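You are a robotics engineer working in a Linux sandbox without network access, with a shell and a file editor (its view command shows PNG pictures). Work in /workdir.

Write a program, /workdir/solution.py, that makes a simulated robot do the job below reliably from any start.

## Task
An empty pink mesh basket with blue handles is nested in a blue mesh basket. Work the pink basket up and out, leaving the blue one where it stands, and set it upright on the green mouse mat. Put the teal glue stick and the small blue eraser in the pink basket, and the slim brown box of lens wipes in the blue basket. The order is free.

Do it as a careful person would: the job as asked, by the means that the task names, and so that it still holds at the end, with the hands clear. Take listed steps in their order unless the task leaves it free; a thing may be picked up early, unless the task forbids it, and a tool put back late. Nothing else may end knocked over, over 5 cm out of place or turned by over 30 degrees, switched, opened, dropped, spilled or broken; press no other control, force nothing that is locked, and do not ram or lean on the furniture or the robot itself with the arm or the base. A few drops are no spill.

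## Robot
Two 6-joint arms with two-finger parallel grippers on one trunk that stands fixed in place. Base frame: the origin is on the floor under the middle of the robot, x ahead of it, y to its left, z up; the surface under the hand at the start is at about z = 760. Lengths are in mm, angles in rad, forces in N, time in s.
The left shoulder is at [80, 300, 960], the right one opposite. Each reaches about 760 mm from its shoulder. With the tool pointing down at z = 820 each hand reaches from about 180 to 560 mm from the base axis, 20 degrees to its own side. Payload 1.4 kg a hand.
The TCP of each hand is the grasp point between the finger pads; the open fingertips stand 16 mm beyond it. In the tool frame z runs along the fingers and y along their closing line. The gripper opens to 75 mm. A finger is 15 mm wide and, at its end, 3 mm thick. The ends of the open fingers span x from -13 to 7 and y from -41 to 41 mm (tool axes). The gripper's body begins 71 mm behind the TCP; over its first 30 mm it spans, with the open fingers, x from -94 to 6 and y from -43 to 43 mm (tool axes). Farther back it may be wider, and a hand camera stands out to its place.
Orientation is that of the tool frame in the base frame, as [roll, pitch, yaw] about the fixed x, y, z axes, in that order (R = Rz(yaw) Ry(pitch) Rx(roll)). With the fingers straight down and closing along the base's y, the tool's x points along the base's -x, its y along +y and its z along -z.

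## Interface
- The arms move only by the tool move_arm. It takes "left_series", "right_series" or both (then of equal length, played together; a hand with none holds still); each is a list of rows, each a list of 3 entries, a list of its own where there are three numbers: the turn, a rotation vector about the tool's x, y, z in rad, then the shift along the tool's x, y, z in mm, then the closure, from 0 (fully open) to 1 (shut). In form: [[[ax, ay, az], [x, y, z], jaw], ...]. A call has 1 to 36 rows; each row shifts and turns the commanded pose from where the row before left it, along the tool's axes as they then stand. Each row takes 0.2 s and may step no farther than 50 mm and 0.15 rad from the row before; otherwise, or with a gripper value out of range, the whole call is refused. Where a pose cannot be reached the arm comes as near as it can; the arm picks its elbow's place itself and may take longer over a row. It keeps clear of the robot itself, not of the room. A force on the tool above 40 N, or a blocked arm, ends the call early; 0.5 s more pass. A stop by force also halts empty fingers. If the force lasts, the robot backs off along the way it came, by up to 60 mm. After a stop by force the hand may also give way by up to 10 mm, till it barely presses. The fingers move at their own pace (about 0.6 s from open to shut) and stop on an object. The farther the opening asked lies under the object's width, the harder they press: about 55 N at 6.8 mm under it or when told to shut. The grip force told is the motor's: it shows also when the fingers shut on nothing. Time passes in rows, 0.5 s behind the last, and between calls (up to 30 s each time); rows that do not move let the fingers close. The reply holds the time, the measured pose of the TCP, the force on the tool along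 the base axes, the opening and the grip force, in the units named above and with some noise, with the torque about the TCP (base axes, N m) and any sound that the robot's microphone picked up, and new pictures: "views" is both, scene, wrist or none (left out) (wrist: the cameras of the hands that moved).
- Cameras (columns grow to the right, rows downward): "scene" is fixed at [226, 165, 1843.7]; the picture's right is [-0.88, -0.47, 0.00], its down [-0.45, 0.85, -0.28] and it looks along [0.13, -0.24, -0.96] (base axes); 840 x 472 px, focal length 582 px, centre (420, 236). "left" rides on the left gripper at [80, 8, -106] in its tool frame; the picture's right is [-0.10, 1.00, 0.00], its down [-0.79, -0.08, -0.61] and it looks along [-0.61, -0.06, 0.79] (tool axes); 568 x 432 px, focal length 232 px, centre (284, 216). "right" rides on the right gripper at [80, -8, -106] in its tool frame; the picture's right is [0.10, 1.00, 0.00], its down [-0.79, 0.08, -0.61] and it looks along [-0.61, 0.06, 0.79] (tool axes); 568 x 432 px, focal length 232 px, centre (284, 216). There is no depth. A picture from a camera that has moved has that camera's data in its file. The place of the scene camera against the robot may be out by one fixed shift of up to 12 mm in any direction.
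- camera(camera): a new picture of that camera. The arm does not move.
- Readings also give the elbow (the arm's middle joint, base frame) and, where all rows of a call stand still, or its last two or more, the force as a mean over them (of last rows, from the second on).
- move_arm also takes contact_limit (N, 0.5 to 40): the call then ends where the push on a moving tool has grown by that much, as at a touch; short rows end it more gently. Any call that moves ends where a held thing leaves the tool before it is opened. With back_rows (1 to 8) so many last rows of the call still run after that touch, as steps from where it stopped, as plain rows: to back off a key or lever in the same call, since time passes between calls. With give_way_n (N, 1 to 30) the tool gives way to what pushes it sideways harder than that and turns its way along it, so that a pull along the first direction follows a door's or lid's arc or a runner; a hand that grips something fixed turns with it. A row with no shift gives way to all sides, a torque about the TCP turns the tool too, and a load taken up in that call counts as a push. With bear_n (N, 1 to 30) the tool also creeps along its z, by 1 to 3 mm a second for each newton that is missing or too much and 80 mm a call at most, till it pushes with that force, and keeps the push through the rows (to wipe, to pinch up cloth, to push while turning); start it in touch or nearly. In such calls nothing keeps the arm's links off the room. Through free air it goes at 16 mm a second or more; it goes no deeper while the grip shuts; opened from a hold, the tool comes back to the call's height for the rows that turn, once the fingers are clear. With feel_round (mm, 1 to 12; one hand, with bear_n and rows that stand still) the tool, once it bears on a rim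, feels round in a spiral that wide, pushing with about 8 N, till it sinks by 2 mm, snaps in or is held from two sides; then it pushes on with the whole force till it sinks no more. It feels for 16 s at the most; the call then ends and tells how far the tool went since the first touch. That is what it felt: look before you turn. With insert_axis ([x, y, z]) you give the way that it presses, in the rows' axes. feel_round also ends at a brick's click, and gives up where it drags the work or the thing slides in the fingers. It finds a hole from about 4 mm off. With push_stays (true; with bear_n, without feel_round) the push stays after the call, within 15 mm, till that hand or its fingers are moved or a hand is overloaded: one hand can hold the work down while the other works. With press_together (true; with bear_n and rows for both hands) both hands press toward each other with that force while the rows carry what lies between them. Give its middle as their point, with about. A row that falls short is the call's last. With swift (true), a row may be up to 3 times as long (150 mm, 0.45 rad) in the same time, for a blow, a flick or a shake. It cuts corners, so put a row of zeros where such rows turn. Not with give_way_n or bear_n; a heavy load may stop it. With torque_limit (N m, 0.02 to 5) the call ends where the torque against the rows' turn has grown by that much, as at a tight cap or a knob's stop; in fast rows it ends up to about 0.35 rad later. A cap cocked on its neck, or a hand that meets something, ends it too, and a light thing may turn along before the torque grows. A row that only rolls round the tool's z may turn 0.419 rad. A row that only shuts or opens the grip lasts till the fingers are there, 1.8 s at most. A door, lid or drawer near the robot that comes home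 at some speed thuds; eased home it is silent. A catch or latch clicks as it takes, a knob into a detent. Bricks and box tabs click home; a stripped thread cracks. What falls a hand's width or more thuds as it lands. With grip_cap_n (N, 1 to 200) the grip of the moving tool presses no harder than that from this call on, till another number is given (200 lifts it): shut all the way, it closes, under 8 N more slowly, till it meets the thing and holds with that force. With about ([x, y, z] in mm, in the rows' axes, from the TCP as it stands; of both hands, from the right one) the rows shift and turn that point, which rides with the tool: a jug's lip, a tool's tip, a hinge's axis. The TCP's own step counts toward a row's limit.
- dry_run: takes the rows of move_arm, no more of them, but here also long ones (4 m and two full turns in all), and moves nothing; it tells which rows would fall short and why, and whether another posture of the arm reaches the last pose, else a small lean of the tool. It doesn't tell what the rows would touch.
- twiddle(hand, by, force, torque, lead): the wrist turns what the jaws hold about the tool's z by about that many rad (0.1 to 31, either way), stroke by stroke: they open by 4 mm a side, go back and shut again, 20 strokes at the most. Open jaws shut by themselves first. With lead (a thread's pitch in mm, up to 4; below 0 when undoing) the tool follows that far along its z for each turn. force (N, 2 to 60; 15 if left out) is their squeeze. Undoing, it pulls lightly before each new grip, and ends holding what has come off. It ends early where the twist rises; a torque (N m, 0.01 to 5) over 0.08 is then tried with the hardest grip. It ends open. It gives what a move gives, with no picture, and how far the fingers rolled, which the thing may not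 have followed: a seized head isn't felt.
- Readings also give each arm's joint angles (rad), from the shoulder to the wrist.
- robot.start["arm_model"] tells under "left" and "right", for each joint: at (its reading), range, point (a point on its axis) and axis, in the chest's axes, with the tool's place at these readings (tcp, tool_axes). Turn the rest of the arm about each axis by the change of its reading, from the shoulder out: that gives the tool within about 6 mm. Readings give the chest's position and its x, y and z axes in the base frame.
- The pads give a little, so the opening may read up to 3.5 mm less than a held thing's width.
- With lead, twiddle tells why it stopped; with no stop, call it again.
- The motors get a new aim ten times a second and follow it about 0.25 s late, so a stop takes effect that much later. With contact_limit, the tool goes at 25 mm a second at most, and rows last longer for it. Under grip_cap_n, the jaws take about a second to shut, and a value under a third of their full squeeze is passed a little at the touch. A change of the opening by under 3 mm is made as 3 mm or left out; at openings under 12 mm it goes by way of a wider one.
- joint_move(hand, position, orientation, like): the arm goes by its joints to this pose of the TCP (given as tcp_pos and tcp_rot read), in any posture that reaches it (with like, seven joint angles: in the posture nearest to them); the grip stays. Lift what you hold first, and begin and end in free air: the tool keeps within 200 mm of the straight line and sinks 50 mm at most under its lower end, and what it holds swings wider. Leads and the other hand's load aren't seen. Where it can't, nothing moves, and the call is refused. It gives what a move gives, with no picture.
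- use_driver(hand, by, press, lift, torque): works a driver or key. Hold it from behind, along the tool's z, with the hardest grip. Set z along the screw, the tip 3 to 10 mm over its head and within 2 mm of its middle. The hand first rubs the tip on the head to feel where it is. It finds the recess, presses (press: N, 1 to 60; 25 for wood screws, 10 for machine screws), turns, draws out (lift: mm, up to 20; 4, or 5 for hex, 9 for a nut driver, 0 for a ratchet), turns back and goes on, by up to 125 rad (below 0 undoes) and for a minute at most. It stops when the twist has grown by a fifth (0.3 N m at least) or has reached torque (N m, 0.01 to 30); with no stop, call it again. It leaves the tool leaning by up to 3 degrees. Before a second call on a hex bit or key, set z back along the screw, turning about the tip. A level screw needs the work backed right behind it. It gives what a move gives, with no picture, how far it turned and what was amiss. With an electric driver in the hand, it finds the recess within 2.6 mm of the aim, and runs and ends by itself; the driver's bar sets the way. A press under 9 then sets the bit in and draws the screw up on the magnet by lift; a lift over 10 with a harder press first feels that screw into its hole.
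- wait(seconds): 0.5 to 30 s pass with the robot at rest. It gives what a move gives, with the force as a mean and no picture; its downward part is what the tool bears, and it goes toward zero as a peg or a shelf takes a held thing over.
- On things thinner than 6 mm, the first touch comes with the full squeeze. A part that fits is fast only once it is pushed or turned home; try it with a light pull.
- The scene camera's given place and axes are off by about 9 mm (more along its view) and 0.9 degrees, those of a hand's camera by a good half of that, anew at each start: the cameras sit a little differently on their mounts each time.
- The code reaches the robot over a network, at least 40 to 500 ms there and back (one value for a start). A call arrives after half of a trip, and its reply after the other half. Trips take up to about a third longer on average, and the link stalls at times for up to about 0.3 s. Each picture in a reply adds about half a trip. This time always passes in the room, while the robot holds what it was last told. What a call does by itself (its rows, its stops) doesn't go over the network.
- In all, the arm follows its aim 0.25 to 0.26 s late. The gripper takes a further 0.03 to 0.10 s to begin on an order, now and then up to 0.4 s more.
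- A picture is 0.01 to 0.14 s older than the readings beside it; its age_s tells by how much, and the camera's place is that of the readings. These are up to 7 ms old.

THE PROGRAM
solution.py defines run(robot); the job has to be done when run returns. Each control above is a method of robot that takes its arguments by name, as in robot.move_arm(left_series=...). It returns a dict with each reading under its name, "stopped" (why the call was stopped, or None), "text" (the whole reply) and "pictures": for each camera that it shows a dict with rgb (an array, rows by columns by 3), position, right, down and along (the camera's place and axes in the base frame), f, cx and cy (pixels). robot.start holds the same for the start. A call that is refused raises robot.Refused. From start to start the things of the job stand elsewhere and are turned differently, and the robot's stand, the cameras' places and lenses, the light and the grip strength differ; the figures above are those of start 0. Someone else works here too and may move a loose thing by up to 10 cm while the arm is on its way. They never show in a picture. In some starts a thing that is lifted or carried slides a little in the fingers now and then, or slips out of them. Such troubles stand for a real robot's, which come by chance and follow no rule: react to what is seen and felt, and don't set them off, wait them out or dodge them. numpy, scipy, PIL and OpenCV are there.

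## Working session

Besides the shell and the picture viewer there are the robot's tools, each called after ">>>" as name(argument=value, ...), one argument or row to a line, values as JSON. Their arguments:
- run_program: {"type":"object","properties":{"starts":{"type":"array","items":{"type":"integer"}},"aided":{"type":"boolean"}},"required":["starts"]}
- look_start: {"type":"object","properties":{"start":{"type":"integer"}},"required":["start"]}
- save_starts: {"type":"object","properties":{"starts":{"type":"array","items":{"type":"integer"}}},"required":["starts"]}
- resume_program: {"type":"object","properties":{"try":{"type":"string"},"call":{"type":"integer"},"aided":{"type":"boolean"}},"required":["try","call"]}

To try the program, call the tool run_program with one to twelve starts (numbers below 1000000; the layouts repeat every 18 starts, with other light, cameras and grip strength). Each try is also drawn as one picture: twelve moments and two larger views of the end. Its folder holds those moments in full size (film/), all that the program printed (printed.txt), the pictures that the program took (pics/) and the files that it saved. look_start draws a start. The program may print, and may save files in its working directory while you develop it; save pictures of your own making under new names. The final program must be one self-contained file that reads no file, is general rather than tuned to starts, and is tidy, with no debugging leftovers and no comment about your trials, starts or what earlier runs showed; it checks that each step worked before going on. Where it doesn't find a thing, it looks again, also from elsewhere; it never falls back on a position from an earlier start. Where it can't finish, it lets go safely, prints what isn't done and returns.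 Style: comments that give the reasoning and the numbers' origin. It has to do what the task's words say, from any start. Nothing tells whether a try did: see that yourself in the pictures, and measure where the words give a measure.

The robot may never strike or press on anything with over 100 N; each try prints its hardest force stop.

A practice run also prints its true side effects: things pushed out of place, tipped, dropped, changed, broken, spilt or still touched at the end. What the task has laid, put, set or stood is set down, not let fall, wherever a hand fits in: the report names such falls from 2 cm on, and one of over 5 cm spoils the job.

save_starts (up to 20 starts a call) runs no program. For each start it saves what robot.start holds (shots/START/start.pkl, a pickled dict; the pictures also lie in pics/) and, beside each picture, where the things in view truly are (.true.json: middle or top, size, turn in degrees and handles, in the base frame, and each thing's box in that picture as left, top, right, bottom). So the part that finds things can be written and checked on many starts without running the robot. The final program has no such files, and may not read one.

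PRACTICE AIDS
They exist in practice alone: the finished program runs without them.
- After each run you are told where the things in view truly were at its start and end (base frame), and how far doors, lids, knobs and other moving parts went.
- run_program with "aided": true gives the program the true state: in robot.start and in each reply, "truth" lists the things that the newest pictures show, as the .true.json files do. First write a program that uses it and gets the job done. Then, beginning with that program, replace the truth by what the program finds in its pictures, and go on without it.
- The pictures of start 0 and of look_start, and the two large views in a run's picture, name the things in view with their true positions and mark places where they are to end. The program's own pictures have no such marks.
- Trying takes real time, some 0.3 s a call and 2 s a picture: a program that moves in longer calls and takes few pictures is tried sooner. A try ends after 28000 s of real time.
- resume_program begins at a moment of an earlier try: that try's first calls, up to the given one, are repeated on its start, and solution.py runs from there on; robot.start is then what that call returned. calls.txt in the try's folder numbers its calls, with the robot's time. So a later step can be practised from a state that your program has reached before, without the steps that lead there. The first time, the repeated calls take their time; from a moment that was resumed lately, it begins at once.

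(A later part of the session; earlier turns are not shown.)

```bash
cd /workdir && cat dev/p2_arm.py
```

```text
# ---------------------------------------------------------------- the arms

FULL_OPENING = 75.0
TIP = np.array([0., 0., 16.])   # middle between the fingers' ends, in tool axes
# A finger is a wedge: straight on the camera's side (x = 7), flaring on the other. Rows of tool z,
# x of the back edge and thickness, measured in pictures that one hand took of the other.
FINGER = [(16, -9, 3), (4, -27, 5), (-8, -45, 8), (-20, -63, 14), (-32, -85, 21), (-45, -90, 27),
          (-58, -92, 27), (-70, -92, 27)]
HAND_BODY = np.vstack(
    [ring(100, 100, 1, z) - X * 44 for z in (-72, -86, -100)]             # the rail
    + [ring(70, 70, 35, z) - X * 44 for z in (-120, -150, -180)]          # the motor
    + [ring(w, w, w / 2, z) + X * 80 for w, z in ((16, -88), (40, -106))]   # the camera
    + [np.linspace([0, y, -99], [70, y, -99], 8) for y in (-10, 0, 10)])    # its stalk


def hand_points(opening):
    """Points on the hand's surface, in tool axes."""
    fingers = [[x, side * (opening / 2 + y), z]
               for z, back, thickness in FINGER for x in np.linspace(7, back, 2 - back // 12)
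               for side in (-1, 1) for y in (0, thickness)]
    return np.vstack([fingers, HAND_BODY])


def hand_at(tip, heading, pitch, roll=0.0):
    """Tool pose with the fingers' ends at tip, leaning ahead along the heading (away from the
    camera) by pitch and to the heading's left by roll."""
    axes = turn(Z * heading) @ turn(X * roll) @ turn(-Y * pitch) @ np.diag([-1., 1., -1.])
    return pose(tip - axes @ TIP, axes)


def backed(T, length):
    """The tool pose drawn back along the fingers."""
    return shifted(T, -length * T[:3, 2])


class Arm:
    """One arm. Poses and postures that go in and out are true ones, as far as the errors are known."""

    def __init__(self, robot, side):
        self.robot, self.side = robot, side
        start = robot.start
        model = start["arm_model"][side]
        chest = pose(start["chest position"], np.transpose(start["chest axes"]))
        self.joints = [i for i, axis in enumerate(model["axis"]) if any(axis)]
        axes = np.array(model["axis"])[self.joints] @ chest[:3, :3].T
        self.axes = axes / np.linalg.norm(axes, axis=1, keepdims=True)
        self.pivots = apply(chest, np.array(model["point"])[self.joints])
        self.home_q = np.array(model["at"])[self.joints]
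        self.home = chest @ pose(model["tcp"], turn(turn_of(np.transpose(model["tool_axes"]))))
        # Stay 0.08 rad off the stops, and keep the elbow bent (it is straight at a reading of 0.24).
        self.limits = np.array(model["range"])[self.joints] + [0.08, -0.08]
        self.limits[2, 0] = 0.55
        self.offsets = np.zeros(6)   # true joint angles less their readings
        self.slack = np.zeros(6)     # the step of the tool that the offsets don't explain
        self.jaw = 0.0
        self.load = None             # the held thing
        self.hold = None             # its pose in tool axes
        self.note(start)
        self.mount = np.linalg.inv(self.read) @ camera_pose(start["pictures"][side])

    def note(self, reply):
        tilt = Rotation.from_euler("xyz", reply[self.side + "_tcp_rot"]).as_matrix()
        self.read = pose(reply[self.side + "_tcp_pos"], tilt)
        self.q = np.array(reply[self.side + "_joint angles"])[self.joints]
        self.opening = reply[self.side + "_opening"]

    def chain(self, q):
        """Tool pose at these joint angles, and the step it takes for a turn of each joint."""
        T, axes, pivots = np.eye(4), [], []
        for axis, pivot, change in zip(self.axes, self.pivots, q - self.home_q):
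            axes.append(T[:3, :3] @ axis)
            pivots.append(apply(T, pivot))
            swing = turn(axis * change)
            T = T @ pose(pivot - swing @ pivot, swing)
        T = T @ self.home
        return T, np.vstack([np.cross(axes, T[:3, 3] - np.array(pivots)).T, np.transpose(axes)])

    @property
    def posture(self):
        return self.q + self.offsets

    @property
    def tool(self):
        error = step_between(self.chain(self.q)[0], self.chain(self.posture)[0])
        return nudged(self.read, error + self.slack)

    def bearing(self, point):
        return heading_of(point - self.pivots[0])

    def twist(self, T):
        """How far a tool pose is turned from the direction in which the arm reaches out."""
        return (heading_of(-T[:3, 0]) - self.bearing(T[:3, 3]) + np.pi) % (2 * np.pi) - np.pi

    def strain(self, T):
        """A cost for a tool pose: the nearer arm, with its wrist straight, is the steadier one."""
        return abs(self.twist(T)) + np.linalg.norm(T[:2, 3] - self.pivots[0, :2]) / 50

    def solve(self, T):
        """Posture that gives a tool pose (damped least squares), or None."""
        T = nudged(T, -self.slack)
        # Begin with the arm turned to the point and the wrist rolled to the heading.
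        q = self.home_q.copy()
        q[0], q[5] = self.bearing(T[:3, 3]) * self.axes[0, 2], self.twist(T) * self.axes[5, 2]
        weight = np.array([1, 1, 1, 200, 200, 200])   # a turn counts like a shift at the wrist's length
        for _ in range(15):
            q = np.clip(q, *(self.limits.T + self.offsets))
            now, rates = self.chain(q)
            miss, rates = step_between(now, T) * weight, rates * weight[:, None]
            if np.linalg.norm(miss) < 0.3:
                return q
            change = np.linalg.solve(rates.T @ rates + 50 * np.eye(6), rates.T @ miss)
            q = q + change * min(1, 0.4 / np.abs(change).max())
        return None

    def within_reach(self, T, lean=40 * DEG):
        """T, or T with the fingers leaning outward just enough to reach it; None if that fails."""
        outward = turn(Z * self.bearing(T[:3, 3])) @ -Y
        for tilt in np.arange(0, lean + DEG, 4 * DEG):
            leaning = nudged(T, np.r_[0, 0, 0, outward * tilt])
            if self.solve(leaning) is not None:
                return leaning
        return None

    def posture_for(self, T):
        T = self.within_reach(T)
        if T is None:
            raise Setback(f"the {self.side} hand can't reach a place on its way")
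        return self.solve(T)

    def command(self, rows, **options):
        reply = self.robot.move_arm(**{self.side + "_series": rows}, **options)
        self.note(reply)
        dev_move(self, rows, options, reply)  #DEV
        return reply["stopped"]

    def play(self, postures, pace, **options):
        """Run through postures at pace mm a row; tell whether the robot stopped early.

        The rows begin where the tool is, not where it was told to be, so a move also takes
        back what the soft joints have left over from the last one."""
        rows, last = [], self.q
        for q in np.array(postures) - self.offsets:
            reach = np.linalg.norm(self.chain((q + last) / 2)[1][:3] @ (q - last))
            count = 1 + int(max(reach / pace, np.abs(q - last).sum() / 0.14))   # a row may turn 0.15
            poses = [self.chain(between)[0] for between in np.linspace(last, q, count + 1)]
            for A, B in zip(poses, poses[1:]):
                step = np.linalg.inv(A) @ B
                rows.append([turn_of(step[:3, :3]).tolist(), step[:3, 3].tolist(), self.jaw])
            last = q
        stopped = any(self.command(rows[i:i + 36], **options) for i in range(0, len(rows), 36))
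        if self.load and not self.grips(self.load, self.hold):
            lost, self.load = self.load, None
            lost.pose = None
            raise Setback(f"the {lost.name} slipped out of the fingers")
        return stopped

    def line(self, T, pace, **options):
        """Move the tool along a straight line; tell whether the robot stopped early."""
        goal = self.within_reach(T)
        start = self.tool
        step = step_between(start, T if goal is None else goal)
        shares = np.linspace(0, 1, 2 + int(np.linalg.norm(step[:3]) / 25))[1:]
        return self.play([self.posture_for(nudged(start, step * s)) for s in shares], pace, **options)

    def go(self, T, pace=15, within=8):
        """Move straight to T, and correct what friction leaves."""
        for _ in range(3):
            if self.line(T, pace):
                raise Setback(f"the {self.side} hand ran into something")
            if distance(self.tool, T) < within:
                return

    def lower(self, T):
        """Come down slowly to T or to a touch.

        While the joints keep their direction, friction stays the same, so each stage takes back the
        error of the last. Friction alone changes the force reading by up to about 10 N; a stop well
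        short of T counts as a touch only if the tool gets no farther at the next try."""
        for height in (70, 30, 14, 0):
            for _ in range(3):
                before, stage = self.tool, shifted(T, Z * height)
                if before[2, 3] < stage[2, 3] + (5 if height else 1) or not self.line(stage, 4, contact_limit=12):
                    break
                if distance(self.tool, T) < 10 or distance(self.tool, before) < 4:
                    return

    def set_jaw(self, opening, **options):
        self.jaw = float(np.clip(1 - opening / FULL_OPENING, 0, 1))
        self.command([[[0, 0, 0], [0, 0, 0], self.jaw]] * 3, **options)

    def grips(self, thing, hold):
        """Does the opening fit the thing? It may read 3.5 mm less than what is held."""
        if isinstance(thing, Basket):
            return 0.8 < self.opening < 12   # the wall is 2.5 mm thick, the handle 6 mm
        return -6 < self.opening - width_across(thing, hold) < 8

    def points(self):
        """Points on the hand and on what it holds, in tool axes."""
        hand = hand_points(self.opening)
        return np.vstack([hand, apply(self.hold, self.load.body)]) if self.load else hand


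def width_across(thing, hold):
    """Width of a thing between the fingers, for its pose in tool axes."""
    return thing.size[np.argmax(np.abs(hold[1, :3]))]
```

```bash
cd /workdir && cat dev/p3_see.py
```

```text
# ---------------------------------------------------------------- pictures

def camera_pose(picture):
    axes = np.transpose([picture["right"], picture["down"], picture["along"]])
    return pose(picture["position"], turn(turn_of(axes)))


def disc(radius):
    return cv2.getStructuringElement(cv2.MORPH_ELLIPSE, (2 * int(radius) + 1,) * 2)


def beyond_outline(corners, points):
    """Signed distance in pixels of points from the convex outline round the corners."""
    hull = corners[cv2.convexHull(corners.astype(np.float32), returnPoints=False).ravel()]
    side = np.roll(hull, -1, 0) - hull
    normal = side[:, ::-1] * [1, -1] / np.maximum(np.hypot(*side.T), 1e-9)[:, None]
    return (points @ normal.T - (hull * normal).sum(axis=1)).max(axis=1)


class View:
    """A picture, sorted by colour. Poses that go in are in the camera's axes."""

    def __init__(self, picture, arm=None):
        self.arm = arm   # the arm that carries the camera
        self.f, self.centre = picture["f"], np.array([picture["cx"], picture["cy"]])
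        self.shape = picture["rgb"].shape[:2]
        rgb = cv2.GaussianBlur(picture["rgb"].astype(np.float32), (0, 0), 0.8)
        self.rgb = rgb / self.desk_colour(rgb, camera_pose(picture))
        red, green, blue = self.rgb.transpose(2, 0, 1)
        # Colour ratios against the desk don't change with light, shade or the camera's cast. As
        # (redness, blueness): desk and fingers (0, 0), mat (-0.26, -2), box (0.25, -0.05), eraser
        # (-0.09, 0.3), cap (-0.6, 0.07), pink basket (0.12, 0.07), blue basket (-0.2, 0.15).
        # The limits lie between these; 0.04 keeps the grain of dark pixels small.
        redness, blueness = (np.log((c + 0.04) / (green + 0.04)) for c in (red, blue))
        light, vividness = self.rgb.mean(axis=2), np.hypot(redness, blueness)
        self.black = ((light < 0.38) & (vividness < 0.12)).astype(np.uint8)
        robot = cv2.morphologyEx(self.black, cv2.MORPH_OPEN, disc(3))
        self.hidden = cv2.dilate(robot, disc(4))
        self.hidden[:4] = self.hidden[-4:] = self.hidden[:, :4] = self.hidden[:, -4:] = 1
        masks = {
            "green": blueness < -0.5,
            "brown": (redness > 0.13) & (blueness < 0.02) & (blueness > -0.2) & (light < 0.8),
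            "blue": (blueness > 0.19) & (redness > -0.2) & (redness < 0.02),
            "teal": (redness < -0.2) & (blueness > -0.2) & (blueness < -0.35 * redness),
            "basket": (blueness > 0.03) & (vividness > 0.06) & (blue - green > 0.02) & (redness > -0.4)
                      | (redness > 0.06) & (blueness > 0),
            "pink": (redness > 0.07) & (blueness > 0.04) & (blueness < 0.14),
            "slate": (redness < -0.13) & (redness > -0.38) & (blueness > 0.08) & (blueness < 0.22)}
        self.masks = {name: cv2.morphologyEx(mask.astype(np.uint8), cv2.MORPH_OPEN, np.ones((3, 3)))
                      for name, mask in masks.items()}
        # Blur leaves the middle of an edge in place in plain differences, unlike in the ratios; but
        # only the ratio keeps the eraser's shaded sides with its bright top.
        self.contrasts = {"green": green - blue, "brown": red - green, "blue": blueness,
                          "teal": green - red, "basket": blue - green}

    def desk_colour(self, rgb, camera):
        """The desk is the bright, grey majority of what lies in the plane before the robot."""
        plane = np.mgrid[330:750:6, -600:600:6, DESK:DESK + 1].reshape(3, -1).T
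        u, v = self.project(np.linalg.inv(camera), plane).astype(int).T
        inside = (u >= 0) & (u < self.shape[1]) & (v >= 0) & (v < self.shape[0])
        pixels = rgb[v[inside], u[inside]] if inside.sum() > 200 else rgb.reshape(-1, 3)
        pixels = pixels[pixels.min(axis=1) >= 0.65 * pixels.max(axis=1)]
        return np.median(pixels[pixels[:, 1] >= 0.8 * np.percentile(pixels[:, 1], 90)], axis=0)

    def project(self, T, points):
        """Pixels of those points that lie in front of the camera."""
        points = apply(T, points)
        points = points[points[:, 2] > 10]
        return self.centre + self.f * points[:, :2] / points[:, 2:]

    def rays(self, pixels):
        return np.c_[(pixels - self.centre) / self.f, np.ones(len(pixels))]

    def silhouette(self, T, hulls):
        mask = np.zeros(self.shape, np.uint8)
        for hull in hulls:
            corners = self.project(T, hull)
            if len(corners) > 2:
                cv2.fillConvexPoly(mask, cv2.convexHull(corners.astype(np.int32)), 1)
        return mask

    def away(self, thing, T):
        """Each pixel's distance in mm from the thing's silhouette, and the scale there."""
        pixels_per_mm = self.f / np.linalg.norm(T[:3, 3])
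        pixels = cv2.distanceTransform(1 - self.silhouette(T, thing.hulls), cv2.DIST_L2, 3)
        return np.minimum(pixels, 1e4) / pixels_per_mm, pixels_per_mm

    def trace(self, thing, T, hidden, gate):
        """Points on the edge of the thing's colour, within gate mm of where T puts it."""
        away, pixels_per_mm = self.away(thing, T)
        mask = self.masks[thing.colour] & (away < gate)
        mask = cv2.morphologyEx(mask, cv2.MORPH_CLOSE, disc(2 + 3 * pixels_per_mm))   # slits, glints, print
        contours = cv2.findContours(mask, cv2.RETR_EXTERNAL, cv2.CHAIN_APPROX_NONE)[0]
        least = max([0.03 * cv2.contourArea(c) for c in contours] + [25])
        edge = [np.zeros((0, 2))]
        for contour in (c[:, 0] for c in contours if cv2.contourArea(c) >= least):
            side = np.roll(contour, -3, 0) - np.roll(contour, 3, 0)
            outward = side[:, ::-1] * [-1, 1] / np.maximum(np.hypot(*side.T), 1)[:, None]
            u, v = contour.T
            keep = (hidden[v, u] == 0) & (away[v, u] < gate - 2 / pixels_per_mm)
            contour, outward = contour[keep], outward[keep]
            # Put each point where the contrast falls most steeply within 3 pixels.
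            offsets = np.arange(-2.5, 3.6, 0.5)
            probes = contour[:, None] + offsets[:, None] * outward[:, None]
            fall = -np.diff(map_coordinates(self.contrasts[thing.colour], probes.T[::-1], order=1).T)
            fall = np.maximum(fall - 0.5 * fall.max(axis=1, keepdims=True), 0) + 1e-9
            edge.append(contour + 0.5 + outward * (fall @ (offsets[1:] - 0.25) / fall.sum(axis=1))[:, None])
        return np.vstack(edge)

    def match(self, thing, placed, prior, hidden, least_in_view=0.3):
        """Fit the thing's silhouette to the picture.

        placed(d) is its pose for the unknowns d, which have the covariance prior. Gives the share
        of the visible outline that fits, d and its covariance; None if too little is in view."""
        count = len(prior)

        def misses(d):
            # A last unknown lets the whole edge lie a little inside or outside, as blur makes it.
            T = placed(d[:count])
            outlines = [corners for corners in (self.project(T, h) for h in thing.hulls) if len(corners) > 2]
            return np.min([beyond_outline(c, sample) for c in outlines] or [np.full(len(sample), 99.)], 0) - d[-1]

        stiffness = np.linalg.inv(block_diag(prior, 0.5 ** 2))
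        probes = np.diag(np.r_[np.sqrt(np.diag(prior)), 0.5] * 0.01)
        d = np.zeros(count + 1)
        spread = np.linalg.norm([distance(placed(step), placed(d[:count])) for step in np.linalg.cholesky(prior).T])
        # First as far round as the thing may be, then close to the first result. The tolerances are
        # in pixels; points farther off than that count less.
        for gate, tolerances in ((min(12 + 2 * spread, 60), (40, 20, 20, 10, 10, 5)), (12, (5, 3, 2, 1.5, 1.5))):
            edge = self.trace(thing, placed(d[:count]), hidden, gate)
            if len(edge) < 25:
                return None
            sample = edge[::1 + len(edge) // 200]
            for tolerance in tolerances:
                miss = misses(d)
                rates = np.transpose([(misses(d + probe) - miss) / probe.sum() for probe in probes])
                trust = 1 / (1 + (miss / tolerance) ** 2)
                # Neighbours err alike, so an outline counts as 20 measurements of 0.6 pixels.
                weighted = rates.T * trust * 20 / len(sample) / 0.6 ** 2
                covariance = np.linalg.inv(weighted @ rates + stiffness)
                d = d - covariance @ (weighted @ miss + stiffness @ d)
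        away, _ = self.away(thing, placed(d[:count]))
        inside = (away == 0).astype(np.uint8)
        rim = inside > cv2.erode(inside, disc(1), borderValue=0)
        visible = np.count_nonzero(rim & (hidden == 0))
        if visible < max(25, least_in_view * np.count_nonzero(rim)):
            return None
        # Colour that runs on beyond the outline belongs to something larger.
        coloured = away[(self.masks[thing.colour] > hidden) & (away < 15)]
        quality = trust.mean() * len(edge) / visible * np.sum(coloured < 4) / max(len(coloured), 1)
        dev_match(self, thing, edge, placed(d[:count]), quality, visible / np.count_nonzero(rim))  #DEV
        return quality, d[:count], covariance[:count, :count]

    def fingertips(self, mount, opening):
        """The camera's mount, shifted till the fingers' ends lie where the picture shows them."""
        dark = cv2.morphologyEx(self.black, cv2.MORPH_OPEN, np.ones((2, 2)))
        sides, goals = [], []
        for side in (-1, 1):
            corner = np.array([[3.2, side * (opening / 2 + 3.2), TIP[2]]])   # the rounded end, as the camera sees it
            u, v = self.project(np.linalg.inv(mount), corner)[0].astype(int)
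            # 25 pixels are three times the mount's error; the finger comes in from below.
            _, labels, stats, _ = cv2.connectedComponentsWithStats(dark[v - 25:v + 45, u - 30:u + 30])
            rows, columns = np.nonzero(labels == np.argmax(np.r_[0, stats[1:, cv2.CC_STAT_AREA]]))
            end = rows < rows.min() + 5
            if rows.min() == 0 or np.ptp(columns[end]) > 14:
                return None   # something dark lies behind the finger
            ray = mount[:3, :3] @ self.rays(np.array([[u - 29.5 + columns[end].mean(), v - 25 + rows.min()]]))[0]
            across = np.eye(3) - np.outer(ray, ray) / (ray @ ray)
            sides.append(across)
            goals.append(across @ corner[0])
        return pose(np.linalg.solve(sum(sides), sum(goals)), mount[:3, :3])


# ---------------------------------------------------------------- the map

class World:
    """Where the things are and how the cameras and arms err, with one covariance for it all."""
    SLACK = variances(2.0, 0.35 * DEG)   # play and sag of an arm, beyond its joints' offsets
    ANYWHERE = np.diag([40, 40, 30 * DEG]) ** 2   # x, y and turn of a thing that is seen anew
    CREEP = np.diag([0.7, 0.7, 0.3 * DEG]) ** 2   # how far a thing may have got unnoticed

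    def __init__(self, robot, arms, things):
        self.robot, self.arms, self.things = robot, arms, things
        self.scene = camera_pose(robot.start["pictures"]["scene"])
        blocks = {"scene": variances(9, 0.9 * DEG)}   # from the task
        for arm in arms:
            # By the task the hand errs by several degrees but the fingertips by millimetres only:
            # offsets of 3 degrees in the joints, which largely cancel at the fingers.
            free, rates = np.eye(6) * (3 * DEG) ** 2, arm.chain(arm.q)[1][:3]
            gain = free @ rates.T @ np.linalg.inv(rates @ free @ rates.T + np.eye(3) * 4 ** 2)
            blocks[arm] = block_diag(free - gain @ rates @ free, self.SLACK)
        blocks.update({thing: self.ANYWHERE for thing in things})
        ends = np.cumsum([len(block) for block in blocks.values()])
        self.index = {key: np.arange(end - len(blocks[key]), end) for key, end in zip(blocks, ends)}
        self.covariance = block_diag(*blocks.values())
        self.last_look = {arm: arm.read for arm in arms}

    def view(self, arm=None):
        """A new picture of an arm's camera, or of the scene camera."""
        name = arm.side if arm else "scene"
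        reply = self.robot.camera(camera=name)
        dev_view(self, arm, reply)  #DEV
        if arm:
            # The slack is another one after a move, the more so the farther the arm went.
            kept = 0.8 * np.exp(-distance(arm.read, self.last_look[arm]) / 150)
            self.last_look[arm], arm.slack = arm.read, arm.slack * kept
            self.covariance = self.faded(self.index[arm][6:], kept, self.SLACK)
        return View(reply["pictures"][name], arm)

    def faded(self, index, kept, fresh):
        """The covariance with some unknowns partly (or, with kept = 0, wholly) drawn anew."""
        covariance = self.covariance.copy()
        covariance[index] *= kept
        covariance[:, index] *= kept
        covariance[np.ix_(index, index)] += (1 - kept ** 2) * fresh
        return covariance

    def put(self, thing, T):
        """Note that a thing has been moved to about T."""
        thing.pose = T
        self.covariance = self.faded(self.index[thing], 0, self.ANYWHERE / 16)

    def camera(self, view):
        return view.arm.tool @ view.arm.mount if view.arm else self.scene

    def hidden(self, view, thing, T):
        """Where the edge of a thing at T can't be told: behind the robot, behind nearer things,
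        and before things of its own colour."""
        to_camera, cover = np.linalg.inv(self.camera(view)), np.zeros(view.shape, np.uint8)
        others = {other: other.pose for other in self.known(Basket, Item)}
        others.update({arm.load: arm.tool @ arm.hold for arm in self.arms if arm.load})
        depth = np.linalg.norm(apply(to_camera @ T, thing.body.mean(axis=0)))
        for other, place in others.items():
            if other is thing or other in self.known(Basket) and isinstance(thing, Item) and other.holds(T):
                continue   # a basket's inside is seen from above
            nearer = np.linalg.norm(apply(to_camera @ place, other.body.mean(axis=0))) < depth
            if nearer or isinstance(thing, Mat) or thing.colour == "basket" and other.colour in ("basket", "blue"):
                cover |= view.silhouette(to_camera @ place, other.hulls + [other.body])
        return view.hidden | cv2.dilate(cover, disc(3))

    def fit(self, view, thing, T, covariance, least_in_view=0.3):
        """Fit a thing near T together with the camera. Gives (quality, pose, change, covariance)
        for accept, or None if the picture doesn't bear it out."""
        arm = view.arm
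        anchor, mount = (arm.tool, arm.mount) if arm else (self.scene, np.eye(4))
        rates = np.zeros((9, len(covariance)))   # the anchor's step and the thing's, by all unknowns
        rates[:6, self.index[arm or "scene"]] = np.c_[arm.chain(arm.posture)[1], np.eye(6)] if arm else np.eye(6)
        rates[6:, self.index[thing]] = np.eye(3)
        prior = rates @ covariance @ rates.T

        def placed(d):
            return np.linalg.inv(nudged(anchor, d[:6]) @ mount) @ nudged(T, np.r_[d[6:8], 0, 0, 0, d[8]])

        found = view.match(thing, placed, prior, self.hidden(view, thing, T), least_in_view)
        if found is None:
            return None
        quality, d, posterior = found
        dev_fit(thing, quality, d, d @ np.linalg.solve(prior, d))  #DEV
        if quality < thing.good_fit or d @ np.linalg.solve(prior, d) > 30:   # 30: once in 2000 by chance
            return None
        gain = covariance @ rates.T @ np.linalg.inv(prior)
        return quality, T, gain @ d, covariance - gain @ (prior - posterior) @ gain.T

    def accept(self, thing, fit):
        _, thing.pose, change, self.covariance = fit
        for key, index in self.index.items():
            d = change[index]
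            if key == "scene":
                self.scene = nudged(self.scene, d)
            elif isinstance(key, Arm):
                key.offsets, key.slack = key.offsets + d[:6], key.slack + d[6:]
            elif key.pose is not None:
                key.pose = nudged(key.pose, np.r_[d[:2], 0, 0, 0, d[2]])

    def guesses(self, view, thing, rest):
        """Poses of a thing that might explain the patches of its colour."""
        camera = self.camera(view)
        mask = cv2.morphologyEx(view.masks[thing.hallmark], cv2.MORPH_CLOSE, disc(4))
        patches = cv2.findContours(mask, cv2.RETR_EXTERNAL, cv2.CHAIN_APPROX_NONE)[0]
        for patch in sorted(patches, key=cv2.contourArea)[-6:]:
            shape = apply(rest, thing.hulls[-1])
            middle = (shape.max(axis=0) + shape.min(axis=0)) / 2
            rays = view.rays(patch[:, 0] + 0.5) @ camera[:3, :3].T
            if np.any(rays[:, 2] > -0.45 * np.linalg.norm(rays, axis=1)):
                continue   # at a grazing angle, shapes can't be told apart
            spots = camera[:3, 3] + rays * ((DESK + middle[2] - camera[2, 3]) / rays[:, 2:])
            centre, sides, degrees = cv2.minAreaRect(spots[:, :2].astype(np.float32))
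            # Only what a hand can get at from above, and what has about the right size, is worth a fit.
            reach = min(np.linalg.norm(centre - arm.pivots[0, :2]) for arm in self.arms)
            if centre[0] < 150 or reach > 630 or not 0.4 < max(sides) / np.ptp(shape, axis=0).max() < 2.5:
                continue
            for quarter in range(4 if abs(middle[0]) > 1 else 2):
                T = pose(self.ground(centre, thing), turn(Z * (degrees + 90 * quarter) * DEG))
                yield T @ pose(-middle * [1, 1, 0]) @ rest

    def ground(self, spot, thing):
        """The point under (x, y) on which a thing would lie: on the desk, the mat or a basket's floor."""
        point = np.r_[spot[:2], DESK]
        for other in self.known(Mat, Basket):
            if other.holds(pose(point)) and max(thing.size) < max(other.size):
                point[2] = max(point[2], other.pose[2, 3] + other.FLOOR)
        return point

    def known(self, *kinds):
        return [thing for thing in self.things if thing.pose is not None and isinstance(thing, kinds)]

    def observe(self, view, wanted=()):
        """Correct the map by a picture; wanted things are also sought elsewhere in it than where
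        they were. Gives the things that were seen."""
        seen = []
        for thing in self.things:   # the large ones come first: they tell most about the camera
            index = self.index[thing]
            self.covariance[np.ix_(index, index)] += self.CREEP
            anew = self.faded(index, 0, self.ANYWHERE)
            fit = thing.pose is not None and self.fit(view, thing, thing.pose, self.covariance)
            if not fit and thing.pose is not None:   # it may have been moved a little
                fit = self.fit(view, thing, thing.pose, anew)
                fit = fit if fit and fit[0] > 0.75 else None
            if thing in wanted and (not fit or fit[0] < 0.8):
                # A new place has to fit clearly better than the old one, a rarer rest than the usual one.
                for rest, bonus in zip(thing.rests, (0.08, 0.16)):
                    fits = [self.fit(view, thing, T, anew, 0.5) for T in self.guesses(view, thing, rest)]
                    best = max(filter(None, fits), key=lambda f: f[0], default=None)
                    if best and best[0] > (fit[0] if fit else thing.good_fit) + bonus:
                        fit = best
            if fit:
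                self.accept(thing, fit)
                seen.append(thing)
        dev_seen(self, view, seen, wanted)  #DEV
        return seen

    def observe_load(self, view):
        """Correct how a thing sits in the fingers: it can slide between them and pivot about y,
        and a basket's wall also bends."""
        arm, to_camera = view.arm, np.linalg.inv(view.arm.mount)
        prior = variances([4, 1, 4], np.array([4, 6, 3] if isinstance(arm.load, Basket) else [1, 6, 1]) * DEG)
        found = view.match(arm.load, lambda d: to_camera @ nudged(arm.hold, d), prior, view.hidden)
        dev_load(arm, found)  #DEV
        if found and found[0] > 0.65:
            arm.hold = nudged(arm.hold, found[1])

    def room(self, points, ignored=()):
        """Least distance of a set of points (or of each of several sets) from the things."""
        rooms = [thing.room(points).min(axis=-1) for thing in self.known(Basket, Item) if thing not in ignored]
        return np.min(rooms + [np.full(points.shape[:-2], 100.)], axis=0)
```

```bash
cd /workdir && cat dev/p4_job.py dev/p5_run.py
```

```text
# ---------------------------------------------------------------- choosing grips and places

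ENOUGH = 15.0   # room round the hand beyond which more is no gain; errors are about 3 mm
TIGHT = 3.0     # least room with which a move is made
ABOVE = 45.0    # height over a grip from which the last look is taken; the fingers are still clear


def opening_for(thing, hold):
    """Opening on the way in: 11 mm to spare on either side, more round a wall with its handle."""
    return 40.0 if isinstance(thing, Basket) else width_across(thing, hold) + 22


def grips_on(thing):
    """(cost, tool pose) of the ways to take a thing; a cost of 1 is worth 1 mm of room."""
    T = thing.pose
    if isinstance(thing, Basket):
        # Pinch a wall of the top basket 25 mm under the rim, with the fingers along its slope. The
        # long walls carry the handles' hinges, so the short ones come first.
        top, depth = thing.top_pose(), thing.size[2] - 25
        for axis, side, way, pitch in product((0, 1), (-1, 1), (-1, 1), (20, 28, 36, 44)):
            slope = np.arctan((thing.WALL_TOP - thing.FOOT)[axis] / 2 / thing.WALL_HEIGHT)
            outward = side * top[:3, axis]
            tip = top[:3, 3] + outward * thing.half_at(np.array(depth))[axis] + Z * depth
            yield 8 * axis + (pitch - 20) / 8, hand_at(tip, heading_of(outward) + way * 90 * DEG,
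                                                       pitch * DEG, way * slope)
    elif thing.stands(T):
        # Take the top 28 mm. At 30 degrees the wedge of the finger points straight down.
        for heading, pitch in product(range(0, 360, 15), (30, 22, 38)):
            yield abs(pitch - 30) / 4, hand_at(T[:3, 3] + Z * (thing.size[0] / 2 - 28), heading * DEG, pitch * DEG)
    else:
        # At 22 degrees both the fingers' flare and the camera clear the rim when set into a basket.
        for way, along, pitch, roll in product((1, -1), (0, -0.18, 0.18), (22, 15, 30, 38), (0, -9, 9)):
            tool = hand_at(T[:3, 3] + T[:3, 0] * along * thing.size[0], heading_of(way * T[:3, 0]),
                           pitch * DEG, roll * DEG)
            tips = apply(tool, hand_points(opening_for(thing, np.linalg.inv(tool) @ T)))[:, 2].min()
            cost = abs(pitch - 22) / 5 + abs(roll) / 2 + abs(along) * thing.size[0] / 4
            yield cost, shifted(tool, Z * (thing.lowest(T) + 3 - tips))


def spots_on(target, thing):
    """(cost, x, y) of the spots for a thing's middle, in the target's axes."""
    if isinstance(target, Mat):   # 30 mm off the middle, the whole foot is still on the mat
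        return [(np.hypot(x, y) / 12, x, y) for x, y in product(range(-30, 31, 15), repeat=2)]
    spots = product((0, -7, 7, -14, 14, -22, 22, -30, 30, -38, 38), (0, -8, 8, -16, 16))
    # The eraser keeps out of the middle, which leaves the other end for the glue stick.
    return [(np.hypot(x, y) / 30 + thing.shares * max(0, 16 - abs(x)) / 2, x, y) for x, y in spots]


def clouds(tools, points):
    """The points in tool axes, at each of several tool poses."""
    tools = np.asarray(tools)
    return points @ tools[:, :3, :3].transpose(0, 2, 1) + tools[:, None, :3, 3]


class Planner:
    def __init__(self, world):
        self.world = world

    def room(self, tools, points, ignored):
        """Least room for the points on the way straight down to each tool pose."""
        cloud = clouds(tools, points)
        return np.min([self.world.room(cloud + Z * rise, ignored) for rise in (0, 25, 55)], axis=0)

    def grips(self, thing, ignored=()):
        """(merit, arm, tool pose) of the grips that have room, the best first."""
        costs, tools = zip(*grips_on(thing))
        hand = hand_points(opening_for(thing, np.linalg.inv(tools[0]) @ thing.pose))
        rooms = self.room(tools, hand, [thing, *ignored])
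        merits = np.minimum(rooms, ENOUGH) - costs
        options = [(merit - arm.strain(tool), arm, tool) for merit, room, tool in zip(merits, rooms, tools)
                   for arm in self.world.arms if room > TIGHT]
        return sorted(options, key=lambda option: -option[0])

    def place(self, arm, thing, rest, hold, target, ignored=()):
        """(merit, tool pose) of the best way to set a held thing down on the target, or None.
        With no target, that is on a free spot of the desk."""
        base, spots = (target.pose @ pose(Z * target.FLOOR), spots_on(target, thing)) if target else self.free_spots()
        is_basket, ignored = isinstance(thing, Basket), [thing, *ignored]
        candidates = list(product(range(0, 360, 90 if is_basket else 30), spots))
        tools = np.array([base @ pose([x, y, 0], turn(Z * yaw * DEG)) @ rest @ np.linalg.inv(hold)
                          for yaw, (_, x, y) in candidates])
        costs = np.array([spot[0] + arm.strain(tool) for (_, spot), tool in zip(candidates, tools)])
        load = clouds(tools, apply(hold, thing.body))
        rooms = self.world.room(load, ignored)
        if isinstance(target, Basket):   # the load may come 5 mm closer to the walls, whose slope guides it
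            rooms = np.minimum(self.world.room(load, ignored + [target]), target.depth_within(load).min(axis=1) + 5)
        # Outside the baskets, keep wider of other things: the hand has yet to get at them.
        merits = np.minimum(rooms / (1 if isinstance(target, Basket) else 3 if target else 6), ENOUGH) - costs
        hand = hand_points(opening_for(thing, hold) - 8)
        # A flat thing may come down a little aslant, where the arm can't hold it level.
        lean = 0 if is_basket or thing.stands(rest) else 16 * DEG
        best, misses = (-np.inf, None), Counter()
        for i in np.argsort(-merits):
            yaw = candidates[i][0]
            if merits[i] < best[0] or rooms[i] < TIGHT or misses[yaw] > 3:
                continue
            if self.room(tools[i:i + 1], hand, ignored)[0] < max(TIGHT, best[0] + costs[i]):
                continue
            tool = arm.within_reach(tools[i], lean)
            if tool is None:
                misses[yaw] += 1
                continue
            tool = shifted(tool, Z * (base[2, 3] - thing.lowest(tool @ hold)))
            room = self.room([tool], hand, ignored)[0]
            merit = min(merits[i], room - costs[i]) - angle(tool, tools[i]) / (3 * DEG)
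            if room > TIGHT and merit > best[0]:
                best = merit, tool
        return None if best[1] is None else best

    def free_spots(self):
        """A base pose and spots on the bare desk, in the strip where the things were seen to stand."""
        xs = [thing.pose[0, 3] for thing in self.world.known(Item, Basket)]
        base = pose([(min(xs) + max(xs)) / 2, 0, DESK])
        spots = [(0, x, y) for x, y in product(np.linspace(-0.5, 0.5, 4) * np.ptp(xs), range(-450, 451, 50))]
        return base, [spot for spot in spots if not any(
            other.holds(shifted(base, [*spot[1:], 0])) for other in self.world.known(Mat, Basket))]

    def transfer(self, thing, target, ignored=()):
        """(arm, tool pose) of the best grip with which the thing can also be set down, or None."""
        top, T, options, placeless = thing.inner or thing, thing.top_pose(), [], Counter()
        for merit, arm, tool in self.grips(thing, ignored):
            # Three good grips of each arm are compared; ten with no place to go to rule an arm out.
            if sum(arm is option[1] for option in options) == 3 or placeless[arm] == 10:
                continue
            if arm.solve(tool) is not None and arm.solve(shifted(tool, Z * ABOVE)) is not None:
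                place = self.place(arm, top, top.rest_at(T), np.linalg.inv(tool) @ T, target, ignored)
                if place:
                    options.append((merit + place[0], arm, tool))
                else:
                    placeless[arm] += 1
        dev_plan(thing, options)  #DEV
        return max(options, key=lambda option: option[0])[1:] if options else None


# ---------------------------------------------------------------- the job

class Job:
    def __init__(self, robot):
        self.arms = [Arm(robot, side) for side in ("right", "left")]
        for arm in self.arms:
            mount = View(robot.start["pictures"][arm.side]).fingertips(arm.mount, arm.opening)
            arm.mount = arm.mount if mount is None else mount
        self.mat, self.blue, self.pink = Mat(), Basket("blue basket", "slate"), Basket("pink basket", "pink")
        self.blue.nest(self.pink)
        # Sizes are measured on the things. The carton gets the lightest grip.
        box = Item("box of lens wipes", (112., 36., 17.), "brown", squeeze=10)
        eraser = Item("eraser", (56., 27., 16.), "blue", squeeze=15, shares=True)
        stick = Stick()
        # In this order: the eraser needs the hand deep in the basket, where the stick would be in its way.
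        self.goals = {self.pink: self.mat, eraser: self.pink, stick: self.pink, box: self.blue}
        self.world = World(robot, self.arms, [self.mat, self.blue, self.pink, box, eraser, stick])
        self.planner = Planner(self.world)

    # ---- getting about

    def clear(self, arm, T):
        """T, raised till the hand and its load pass 20 mm over the tallest thing: the nested
        baskets, later the glue stick on a basket's floor."""
        level = DESK + (124 if self.blue.inner else 102) + 20
        return shifted(T, Z * max(0, level - apply(T, arm.points())[:, 2].min()))

    def rise(self, arm, pace=10):
        if distance(self.clear(arm, arm.tool), arm.tool) > 8:
            arm.go(self.clear(arm, arm.tool), pace)

    def travel(self, arm, T):
        """Go up and across to the clear height over T. Turning the joints evenly keeps the wrist
        within its range and the hand off the robot."""
        self.rise(arm)
        path = np.linspace(arm.posture, arm.posture_for(self.clear(arm, T)), 6)[1:]
        if arm.play([arm.posture_for(self.clear(arm, arm.chain(q)[0])) for q in path], 25):
            raise Setback(f"the {arm.side} hand ran into something")

    def park(self, *arms):
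        """Swing arms outward, out of the other one's way and out of the scene camera's view."""
        for arm in arms:
            outward = np.sign(arm.pivots[0, 1])
            T = hand_at(np.array([200, 600 * outward, DESK + 160]), 65 * DEG * outward, 10 * DEG)
            if distance(arm.tool, T) > 60:
                self.travel(arm, T)

    def work_with(self, arm):
        self.park(*(other for other in self.arms if other is not arm))

    # ---- looking

    def look(self, arm, *wanted):
        view = self.world.view(arm)
        if arm.load:
            self.world.observe_load(view)
        return self.world.observe(view, wanted)

    def survey(self):
        """Map everything anew with the scene camera."""
        self.park(*self.arms)
        wanted = [thing for thing in self.world.things if thing is not self.blue.inner]
        self.world.observe(self.world.view(), wanted)

    def find(self, thing):
        """Seek a thing with the scene camera, then with the hands: in the baskets and over the desk."""
        if thing.pose is None:
            self.survey()
        spots = [basket.pose[:2, 3] for basket in self.world.known(Basket) if isinstance(thing, Item)]
        # A hand's picture covers about 230 by 500 mm of the desk from this height.
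        for x, y in spots + [(330, 400), (470, 400), (470, 130), (330, 130),
                             (330, -130), (470, -130), (470, -400), (330, -400)]:
            if thing.pose is not None:
                return
            arm = min(self.arms, key=lambda arm: abs(arm.pivots[0, 1] - y))
            self.work_with(arm)
            tip = np.array([x, y, DESK + 160])
            self.travel(arm, hand_at(tip, arm.bearing(tip), 15 * DEG))
            self.look(arm, thing)
        if thing.pose is None:
            raise Setback(f"the {thing.name} was not found")

    # ---- handling

    def pick(self, arm, thing, tool):
        """Take a thing (of nested baskets, the inner one) at the planned tool pose and lift it."""
        grip, hold = np.linalg.inv(thing.pose) @ tool, np.linalg.inv(tool) @ thing.top_pose()
        opening = opening_for(thing, hold)
        self.work_with(arm)
        self.travel(arm, backed(shifted(tool, Z * ABOVE), 60))
        arm.set_jaw(opening)
        # Look, move over the thing and look again, till hand and thing are in line.
        for _ in range(4):
            if thing not in self.look(arm, thing):
                thing.pose = None
                raise Setback(f"the {thing.name} is not where it was")
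            planned, tool = tool, thing.pose @ grip
            if distance(tool, planned) > 60 or angle(tool, planned) > 15 * DEG \
                    or self.planner.room([tool], hand_points(opening), [thing])[0] < TIGHT - 2:
                raise Setback(f"things lie otherwise than planned round the {thing.name}")
            if distance(arm.tool, shifted(tool, Z * ABOVE)) < 13:
                break
            arm.go(shifted(tool, Z * ABOVE))
        dev_note('descend', arm, tool)  #DEV
        arm.lower(tool)
        if distance(arm.tool, tool) > 9:
            raise Setback(f"the fingers were stopped on their way round the {thing.name}")
        dev_note('at grip', arm, tool, look=self.world)  #DEV
        top = thing.inner or thing
        arm.set_jaw(0, grip_cap_n=top.squeeze)
        if not arm.grips(top, hold):
            arm.set_jaw(opening)
            raise Setback(f"the fingers did not close on the {top.name}")
        # Closing centres the thing between the fingers; along them it stays where it was.
        hold[[0, 2], 3] = (np.linalg.inv(arm.tool) @ thing.top_pose())[[0, 2], 3]
        arm.load, arm.hold, top.pose = top, hold, None
        if thing.inner:
            thing.nest(None)
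        self.rise(arm, pace=6)
        dev_note('lifted', arm, tool, look=self.world)  #DEV

    def put(self, arm, rest, target, ignored=()):
        """Set the held thing down on the target (None: on the bare desk) and check that it is there."""
        thing, tool = arm.load, None
        for _ in range(5):
            plan = self.planner.place(arm, thing, rest, arm.hold, target, ignored)
            if plan is None:
                raise Setback(f"there is no room to set the {thing.name} down")
            looked_from, tool = tool, plan[1]
            dev_note('place', arm, tool)  #DEV
            if looked_from is None or distance(tool, looked_from) > 30 or angle(tool, looked_from) > 35 * DEG:
                self.travel(arm, tool)
                arm.go(self.clear(arm, tool))
                self.look(arm, *filter(None, [target]))
                continue
            arm.go(self.clear(arm, tool), within=5)
            arm.lower(shifted(tool, Z * -4))   # by as much as the floor's height may be off
            dev_note('down', arm, tool, look=self.world)  #DEV
            if arm.tool[2, 3] < tool[2, 3] + 14:
                self.release(arm, rest)
                if thing not in self.look(arm, thing):
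                    thing.pose = None
                return
            tool = None   # it met something above the floor: go up and look again
        raise Setback(f"the {thing.name} did not get down to its place")

    def release(self, arm, rest):
        thing, T = arm.load, arm.tool @ arm.hold
        arm.load = None
        yaw = heading_of((T @ np.linalg.inv(rest))[:3, 0])
        self.world.put(thing, pose(self.world.ground(T[:3, 3], thing), turn(Z * yaw)) @ rest)
        arm.set_jaw(opening_for(thing, arm.hold) - 8)
        self.rise(arm, pace=8)

    def move(self, thing, target):
        """Bring a thing to its target; or, if something is in the way, put that aside."""
        source = self.blue if thing is self.blue.inner else thing
        self.find(source)
        self.find(target)
        ignored, plan = [], self.planner.transfer(source, target)
        for other in self.world.known(Item):
            if plan or other is thing or not self.planner.transfer(source, target, [other]):
                continue
            if self.is_done(other):   # it is in the basket, and the thing may lie on it
                ignored, plan = [other], self.planner.transfer(source, target, [other])
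            elif aside := self.planner.transfer(other, None):
                source, target, plan = other, None, aside
        if plan is None:
            raise Setback(f"no grip was found for the {thing.name}")
        arm, rest = plan[0], source.rest_at(source.pose)
        try:
            self.pick(arm, source, plan[1])
            self.put(arm, rest, target, ignored)
        finally:
            if arm.load:
                self.let_go(arm, rest)

    def let_go(self, arm, rest):
        """Get rid of a load without dropping it: on a free spot, or else straight down."""
        try:
            self.put(arm, rest, None)
        except Setback:
            if arm.load:
                arm.lower(shifted(arm.tool, Z * (DESK - 5 - arm.load.lowest(arm.tool @ arm.hold))))
                self.release(arm, rest)

    # ---- the whole

    def is_done(self, thing):
        target = self.goals[thing]
        if thing.pose is None or target.pose is None:
            return False
        return target.holds(thing.pose, Basket.FOOT[1] / 2 if target is self.mat else 0)

    def work(self):
        setbacks, checked = Counter(), False
        self.survey()
        for _ in range(30):
            # Nothing can be sorted while the baskets are nested.
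            open_goals = [thing for thing in self.goals if not self.is_done(thing) and setbacks[thing] < 6
                          and (thing is self.pink or not self.blue.inner)]
            if not open_goals and checked:
                return
            checked = not open_goals
            try:
                if open_goals:
                    dlog('MOVE', open_goals[0].name)  #DEV
                    self.move(open_goals[0], self.goals[open_goals[0]])
                else:
                    self.survey()
            except Setback as setback:
                print(f"Setback: {setback}.")
                dlog('SETBACK', setback)  #DEV
                setbacks.update(open_goals[:1])


def run(robot):
    job = Job(robot)
    try:
        job.work()
    except (Setback, robot.Refused) as trouble:
        print(f"Gave up: {trouble}")
    for thing, target in job.goals.items():
        if not job.is_done(thing):
            print(f"Not done: the {thing.name} is not known to be on or in the {target.name}.")
```

```bash
cd /workdir && cat dev/hooks.py dev/wrap.py dev/data.py dev/mont.py; ls runs/008_start0 | head -20; ls runs/008_start0 | wc -l; du -sh runs/*; df -h /workdir
```

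```text
# ---- development hooks (not part of the final program)
import os, pickle, time
DEV = dict(n=0, truth={}, log=[], t=0, over=None, out=None, draw=True, verbose=False, dir='.', matches=[], events=[])
def dlog(*a):
    if DEV['out'] is None: DEV['out'] = open(DEV['dir'] + '/dev.txt', 'w')
    print(*a, file=DEV['out'], flush=True)
def f1(v): return np.array2string(np.asarray(v, float), precision=1, suppress_small=True, max_line_width=200)
def dev_move(arm, rows, options, reply):
    DEV['t'] = reply['t']; s = arm.side
    dlog(f"  [{reply['t']:.0f}s #{DEV.get('calls')}] {s[0]} {len(rows)}r {''.join(k[0] for k in options)} tool {f1(arm.tool[:3,3])} open {arm.opening} F {reply[s+'_contact_force']}", ('STOP ' + reply['stopped'].replace('the force on the tool changed by as much as was asked; the commanded pose now lies on the row', 'touch')[11:150].replace("'s line, as far along as the tool got", '')) if reply['stopped'] else '',
         ' '.join(l for l in reply['text'].split('\n') if 'sound' in l or 'hear' in l))
def dev_truth(reply):
    DEV['truth'] = {t['name']: t for t in reply.get('truth', []) if 'centre' in t and ('size' in t or 'mat' in t['name'])}
def dev_view(world, arm, reply):
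    DEV['n'] += 1; dev_truth(reply); DEV['matches'] = []
    DEV['events'].append(dict(n=DEV['n'], side=arm and arm.side, reply=reply, arms=dev_arms(world), nested=any(t.inner for t in world.things), unknown=[t.name for t in world.things if t.pose is None]))
def dev_arms(world): return {a.side: (a.read, a.q, a.opening, a.load and a.load.name, a.hold) for a in world.arms}
_put = World.put
def dev_put(world, thing, T):
    a = min(world.arms, key=lambda a: distance(a.tool, T))
    DEV['events'].append(dict(put=thing.name, side=a.side, hold=np.linalg.inv(a.tool) @ T, arms=dev_arms(world))); _put(world, thing, T)
World.put = dev_put
def dev_match(view, thing, edge, T, q, vis):
    DEV['matches'].append((thing, edge, T, q, vis))
def dev_fit(thing, q, d, m):
    if DEV['verbose'] or m > 20 and q > .75: dlog(f'      fit {thing.name} q {q:.2f} maha {m:.1f} {f1(d[:3])} {f1(d[3:6]/DEG)} {f1(d[6:8])} {d[8]/DEG:.1f}')
NAMES = {'nested baskets': 'blue basket', 'eraser': 'blue eraser', 'box of lens wipes': 'lens wipes box'}
def dev_err(thing, T):
    t = DEV['truth'].get(NAMES.get(thing.name, thing.name))
    if not t: return ''
    c = apply(T, Z * 39.5) if isinstance(thing, Basket) else T[:3, 3]
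    dy = (heading_of(T[:3, 0]) / DEG - t['yaw'] - (90 if thing.name == 'eraser' else 0) + 90) % 180 - 90
    return f"e{np.round(c - t['centre']).astype(int)}".replace('  ', ' ').replace('  ', ' ') + ('' if isinstance(thing, Stick) else f"{dy:.0f}d") + (f" tilt{t['tilt']}" if t['tilt'] else '')
def dev_load(arm, found):
    T = arm.tool @ (nudged(arm.hold, found[1]) if found else arm.hold)
    dlog(f"    load {arm.load.name}", found and f"q {found[0]:.2f} {f1(found[1][:3])} {f1(found[1][3:]/DEG)}", f"tilt {np.arccos(np.abs(T[2,:3]).max())/DEG:.0f}", dev_err(arm.load, T))
def dev_seen(world, view, seen, wanted):
    best = {}
    if DEV['events']: DEV['events'][-1]['wanted'] = [t.name for t in wanted]
    for m in DEV['matches']:
        if m[0] not in best or m[3] > best[m[0]][3]: best[m[0]] = m
    a = view.arm
    dlog(f"  V{DEV['n']} {a.side if a else 'scene'}:", '; '.join(f"{t.name[:4]} q{best[t][3]:.2f}/{best[t][4]:.1f} " + (f"{dev_err(t, t.pose) or np.round(t.pose[:3,3]).astype(int)}" if t in seen else 'NO') for t in world.things if t in best),
         '-' + ','.join(t.name[:4] for t in wanted if t not in seen) if any(t not in seen for t in wanted) else '')
    if DEV['draw']:
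        im = np.clip(view.rgb * 170, 0, 255).astype(np.uint8)
        for t, edge, T, q, vis in best.values():
            for h in t.hulls:
                c = view.project(T, h)
                if len(c) > 2: cv2.polylines(im, [cv2.convexHull(((c - .5) * 16).astype(np.int32))], True, (255, 255, 0) if t in seen else (0, 255, 255), 1, cv2.LINE_AA, 4)
            for u, v in edge[::2].astype(int): im[min(v, im.shape[0] - 1), min(u, im.shape[1] - 1)] = (255, 0, 0)
        cv2.imwrite(f"{DEV['dir']}/v{DEV['n']:03d}.jpg", im[..., ::-1], [1, 90])
def dev_hpr(T):
    z = T[:3, 2]; h = heading_of(np.cross(T[:3, 1], Z)); zz = turn(-Z * h) @ z
    return f"{np.round(T[:3,3]).astype(int)} h{h/DEG:.0f} p{np.arctan2(zz[0], np.hypot(zz[1], zz[2]))/DEG:.0f} r{np.arctan2(zz[1], -zz[2])/DEG:.0f}"
def dev_plan(thing, options):
    dlog('  PLAN', thing.name, ' | '.join(f"{m:.1f} {a.side[0]} {dev_hpr(T)}" for m, a, T in sorted(options, key=lambda o: -o[0])[:2]))
class Recorder:
    def __init__(s, robot): s.r, s.start, s.Refused = robot, robot.start, robot.Refused; DEV['log'].append(('start', {}, robot.start)); DEV['calls'] = 0
    def __getattr__(s, name):
        def call(**k):
            rep = getattr(s.r, name)(**k); DEV['calls'] += 1; DEV['log'].append((name, k, rep)); return rep
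        return call
def dev_note(what, arm, tool, look=None):
    dlog(f"  {what}: want {dev_hpr(tool)} off {f1(step_between(tool, arm.tool)[:3])} {f1(step_between(tool, arm.tool)[3:]/DEG)}")
    if look and DEV.get('extra'):
        rep = look.robot.camera(camera=arm.side); dev_truth(rep); DEV['n'] += 1
        cv2.imwrite(f"{DEV['dir']}/v{DEV['n']:03d}.jpg", np.clip(View(rep['pictures'][arm.side]).rgb * 170, 0, 255).astype(np.uint8)[..., ::-1], [1, 90])
        dlog(f"  X{DEV['n']}", '; '.join(f"{k[:9]} {np.round(t['centre']).astype(int)} y{t['yaw']:.0f} t{t['tilt']}" for k, t in DEV['truth'].items() if k in ('pink basket', 'blue basket', 'glue stick', 'blue eraser', 'lens wipes box')), ('held ' + dev_err(arm.load, arm.tool @ arm.hold)) if arm.load else '')
_run = run
def run(robot):
    import traceback
    r = Recorder(robot)
    try: _run(r)
    except Exception: dlog(traceback.format_exc()); print(traceback.format_exc()[-600:])
    finally:
        dlog('END', DEV['t'], 'cpu', time.process_time()); pickle.dump((DEV['log'], DEV['events']), open('log.pkl', 'wb'))
import sys; sys.path.insert(0,'dev')
import numpy as np,pickle,json,cv2,glob
np.set_printoptions(precision=2,suppress=True,linewidth=170)
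def proj(c,P):
    d=np.asarray(P,float)-c['position']; z=d@c['along']
    return np.stack([c['cx']+c['f']*(d@c['right'])/z,c['cy']+c['f']*(d@c['down'])/z],-1)
def load(s):
    st=pickle.load(open(f'shots/{s}/start.pkl','rb')); T={}
    for c in ('scene','left','right'):
        for t in json.load(open(f'shots/{s}/pics/000_{c}.true.json'))['things']:
            if 'centre' in t: T.setdefault(t['name'],t)
    return st,T
STARTS=sorted(int(p.split('/')[1]) for p in glob.glob('shots/*'))
def white(c):
    y,x=np.meshgrid(np.arange(450,-450,-6.),np.arange(750,330,-6.))
    P=np.stack([x,y,0*x+760],-1).reshape(-1,3)
    uv=proj(c,P); h,w=c['rgb'].shape[:2]
    ok=((P-c['position'])@c['along']>20)&(uv[:,0]>=0)&(uv[:,0]<w-1)&(uv[:,1]>=0)&(uv[:,1]<h-1)
    u=uv[ok].astype(int)
    px=cv2.blur(c['rgb'].astype(np.float32),(5,5))[u[:,1],u[:,0]]
    px=px[px.min(1)>.65*px.max(1)]; px=px[px[:,1]>.8*np.percentile(px[:,1],90)]
    return np.median(px,axis=0)
def chroma(c,sig=.8):
    im=cv2.GaussianBlur(c['rgb'].astype(np.float32),(0,0),sig)/white(c).astype(np.float32)
    l=np.log(im+.04); return l[...,0]-l[...,1],l[...,2]-l[...,1],im.mean(2),im
import sys
from PIL import Image, ImageDraw
def mont(files,out,cols=3,gain=1.6,scale=1.0):
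    ims=[Image.open(f).convert('RGB') for f in files]
    ims=[i.resize((int(i.width*scale),int(i.height*scale)),Image.LANCZOS) for i in ims]
    w=max(i.width for i in ims);h=max(i.height for i in ims)
    M=Image.new('RGB',(w*cols,h*((len(ims)+cols-1)//cols)))
    for k,(i,f) in enumerate(zip(ims,files)):
        i=i.point(lambda v:min(255,int(v*gain))); ImageDraw.Draw(i).text((4,4),f.split('/')[-1],fill=(255,255,0)); M.paste(i,(w*(k%cols),h*(k//cols)))
    M.save(out)
if __name__=='__main__':
    mont(sys.argv[4:],'pics/v.png',int(sys.argv[1]),float(sys.argv[2]),float(sys.argv[3]))
calls.txt
dev.txt
film
film.png
log.pkl
pics
printed.txt
solution.py
v001.jpg
v002.jpg
v003.jpg
v004.jpg
v005.jpg
v006.jpg
v007.jpg
v008.jpg
v009.jpg
v010.jpg
v011.jpg
v012.jpg
98
14M	runs/002_start0
28M	runs/003_start0
38M	runs/004_start0
7.2M	runs/006_start0
7.6M	runs/006_start4
26M	runs/007_start0
108M	runs/008_start0
Filesystem      Size  Used Avail Use% Mounted on
/dev/vda        252G  1.8G   80G   3% /
```

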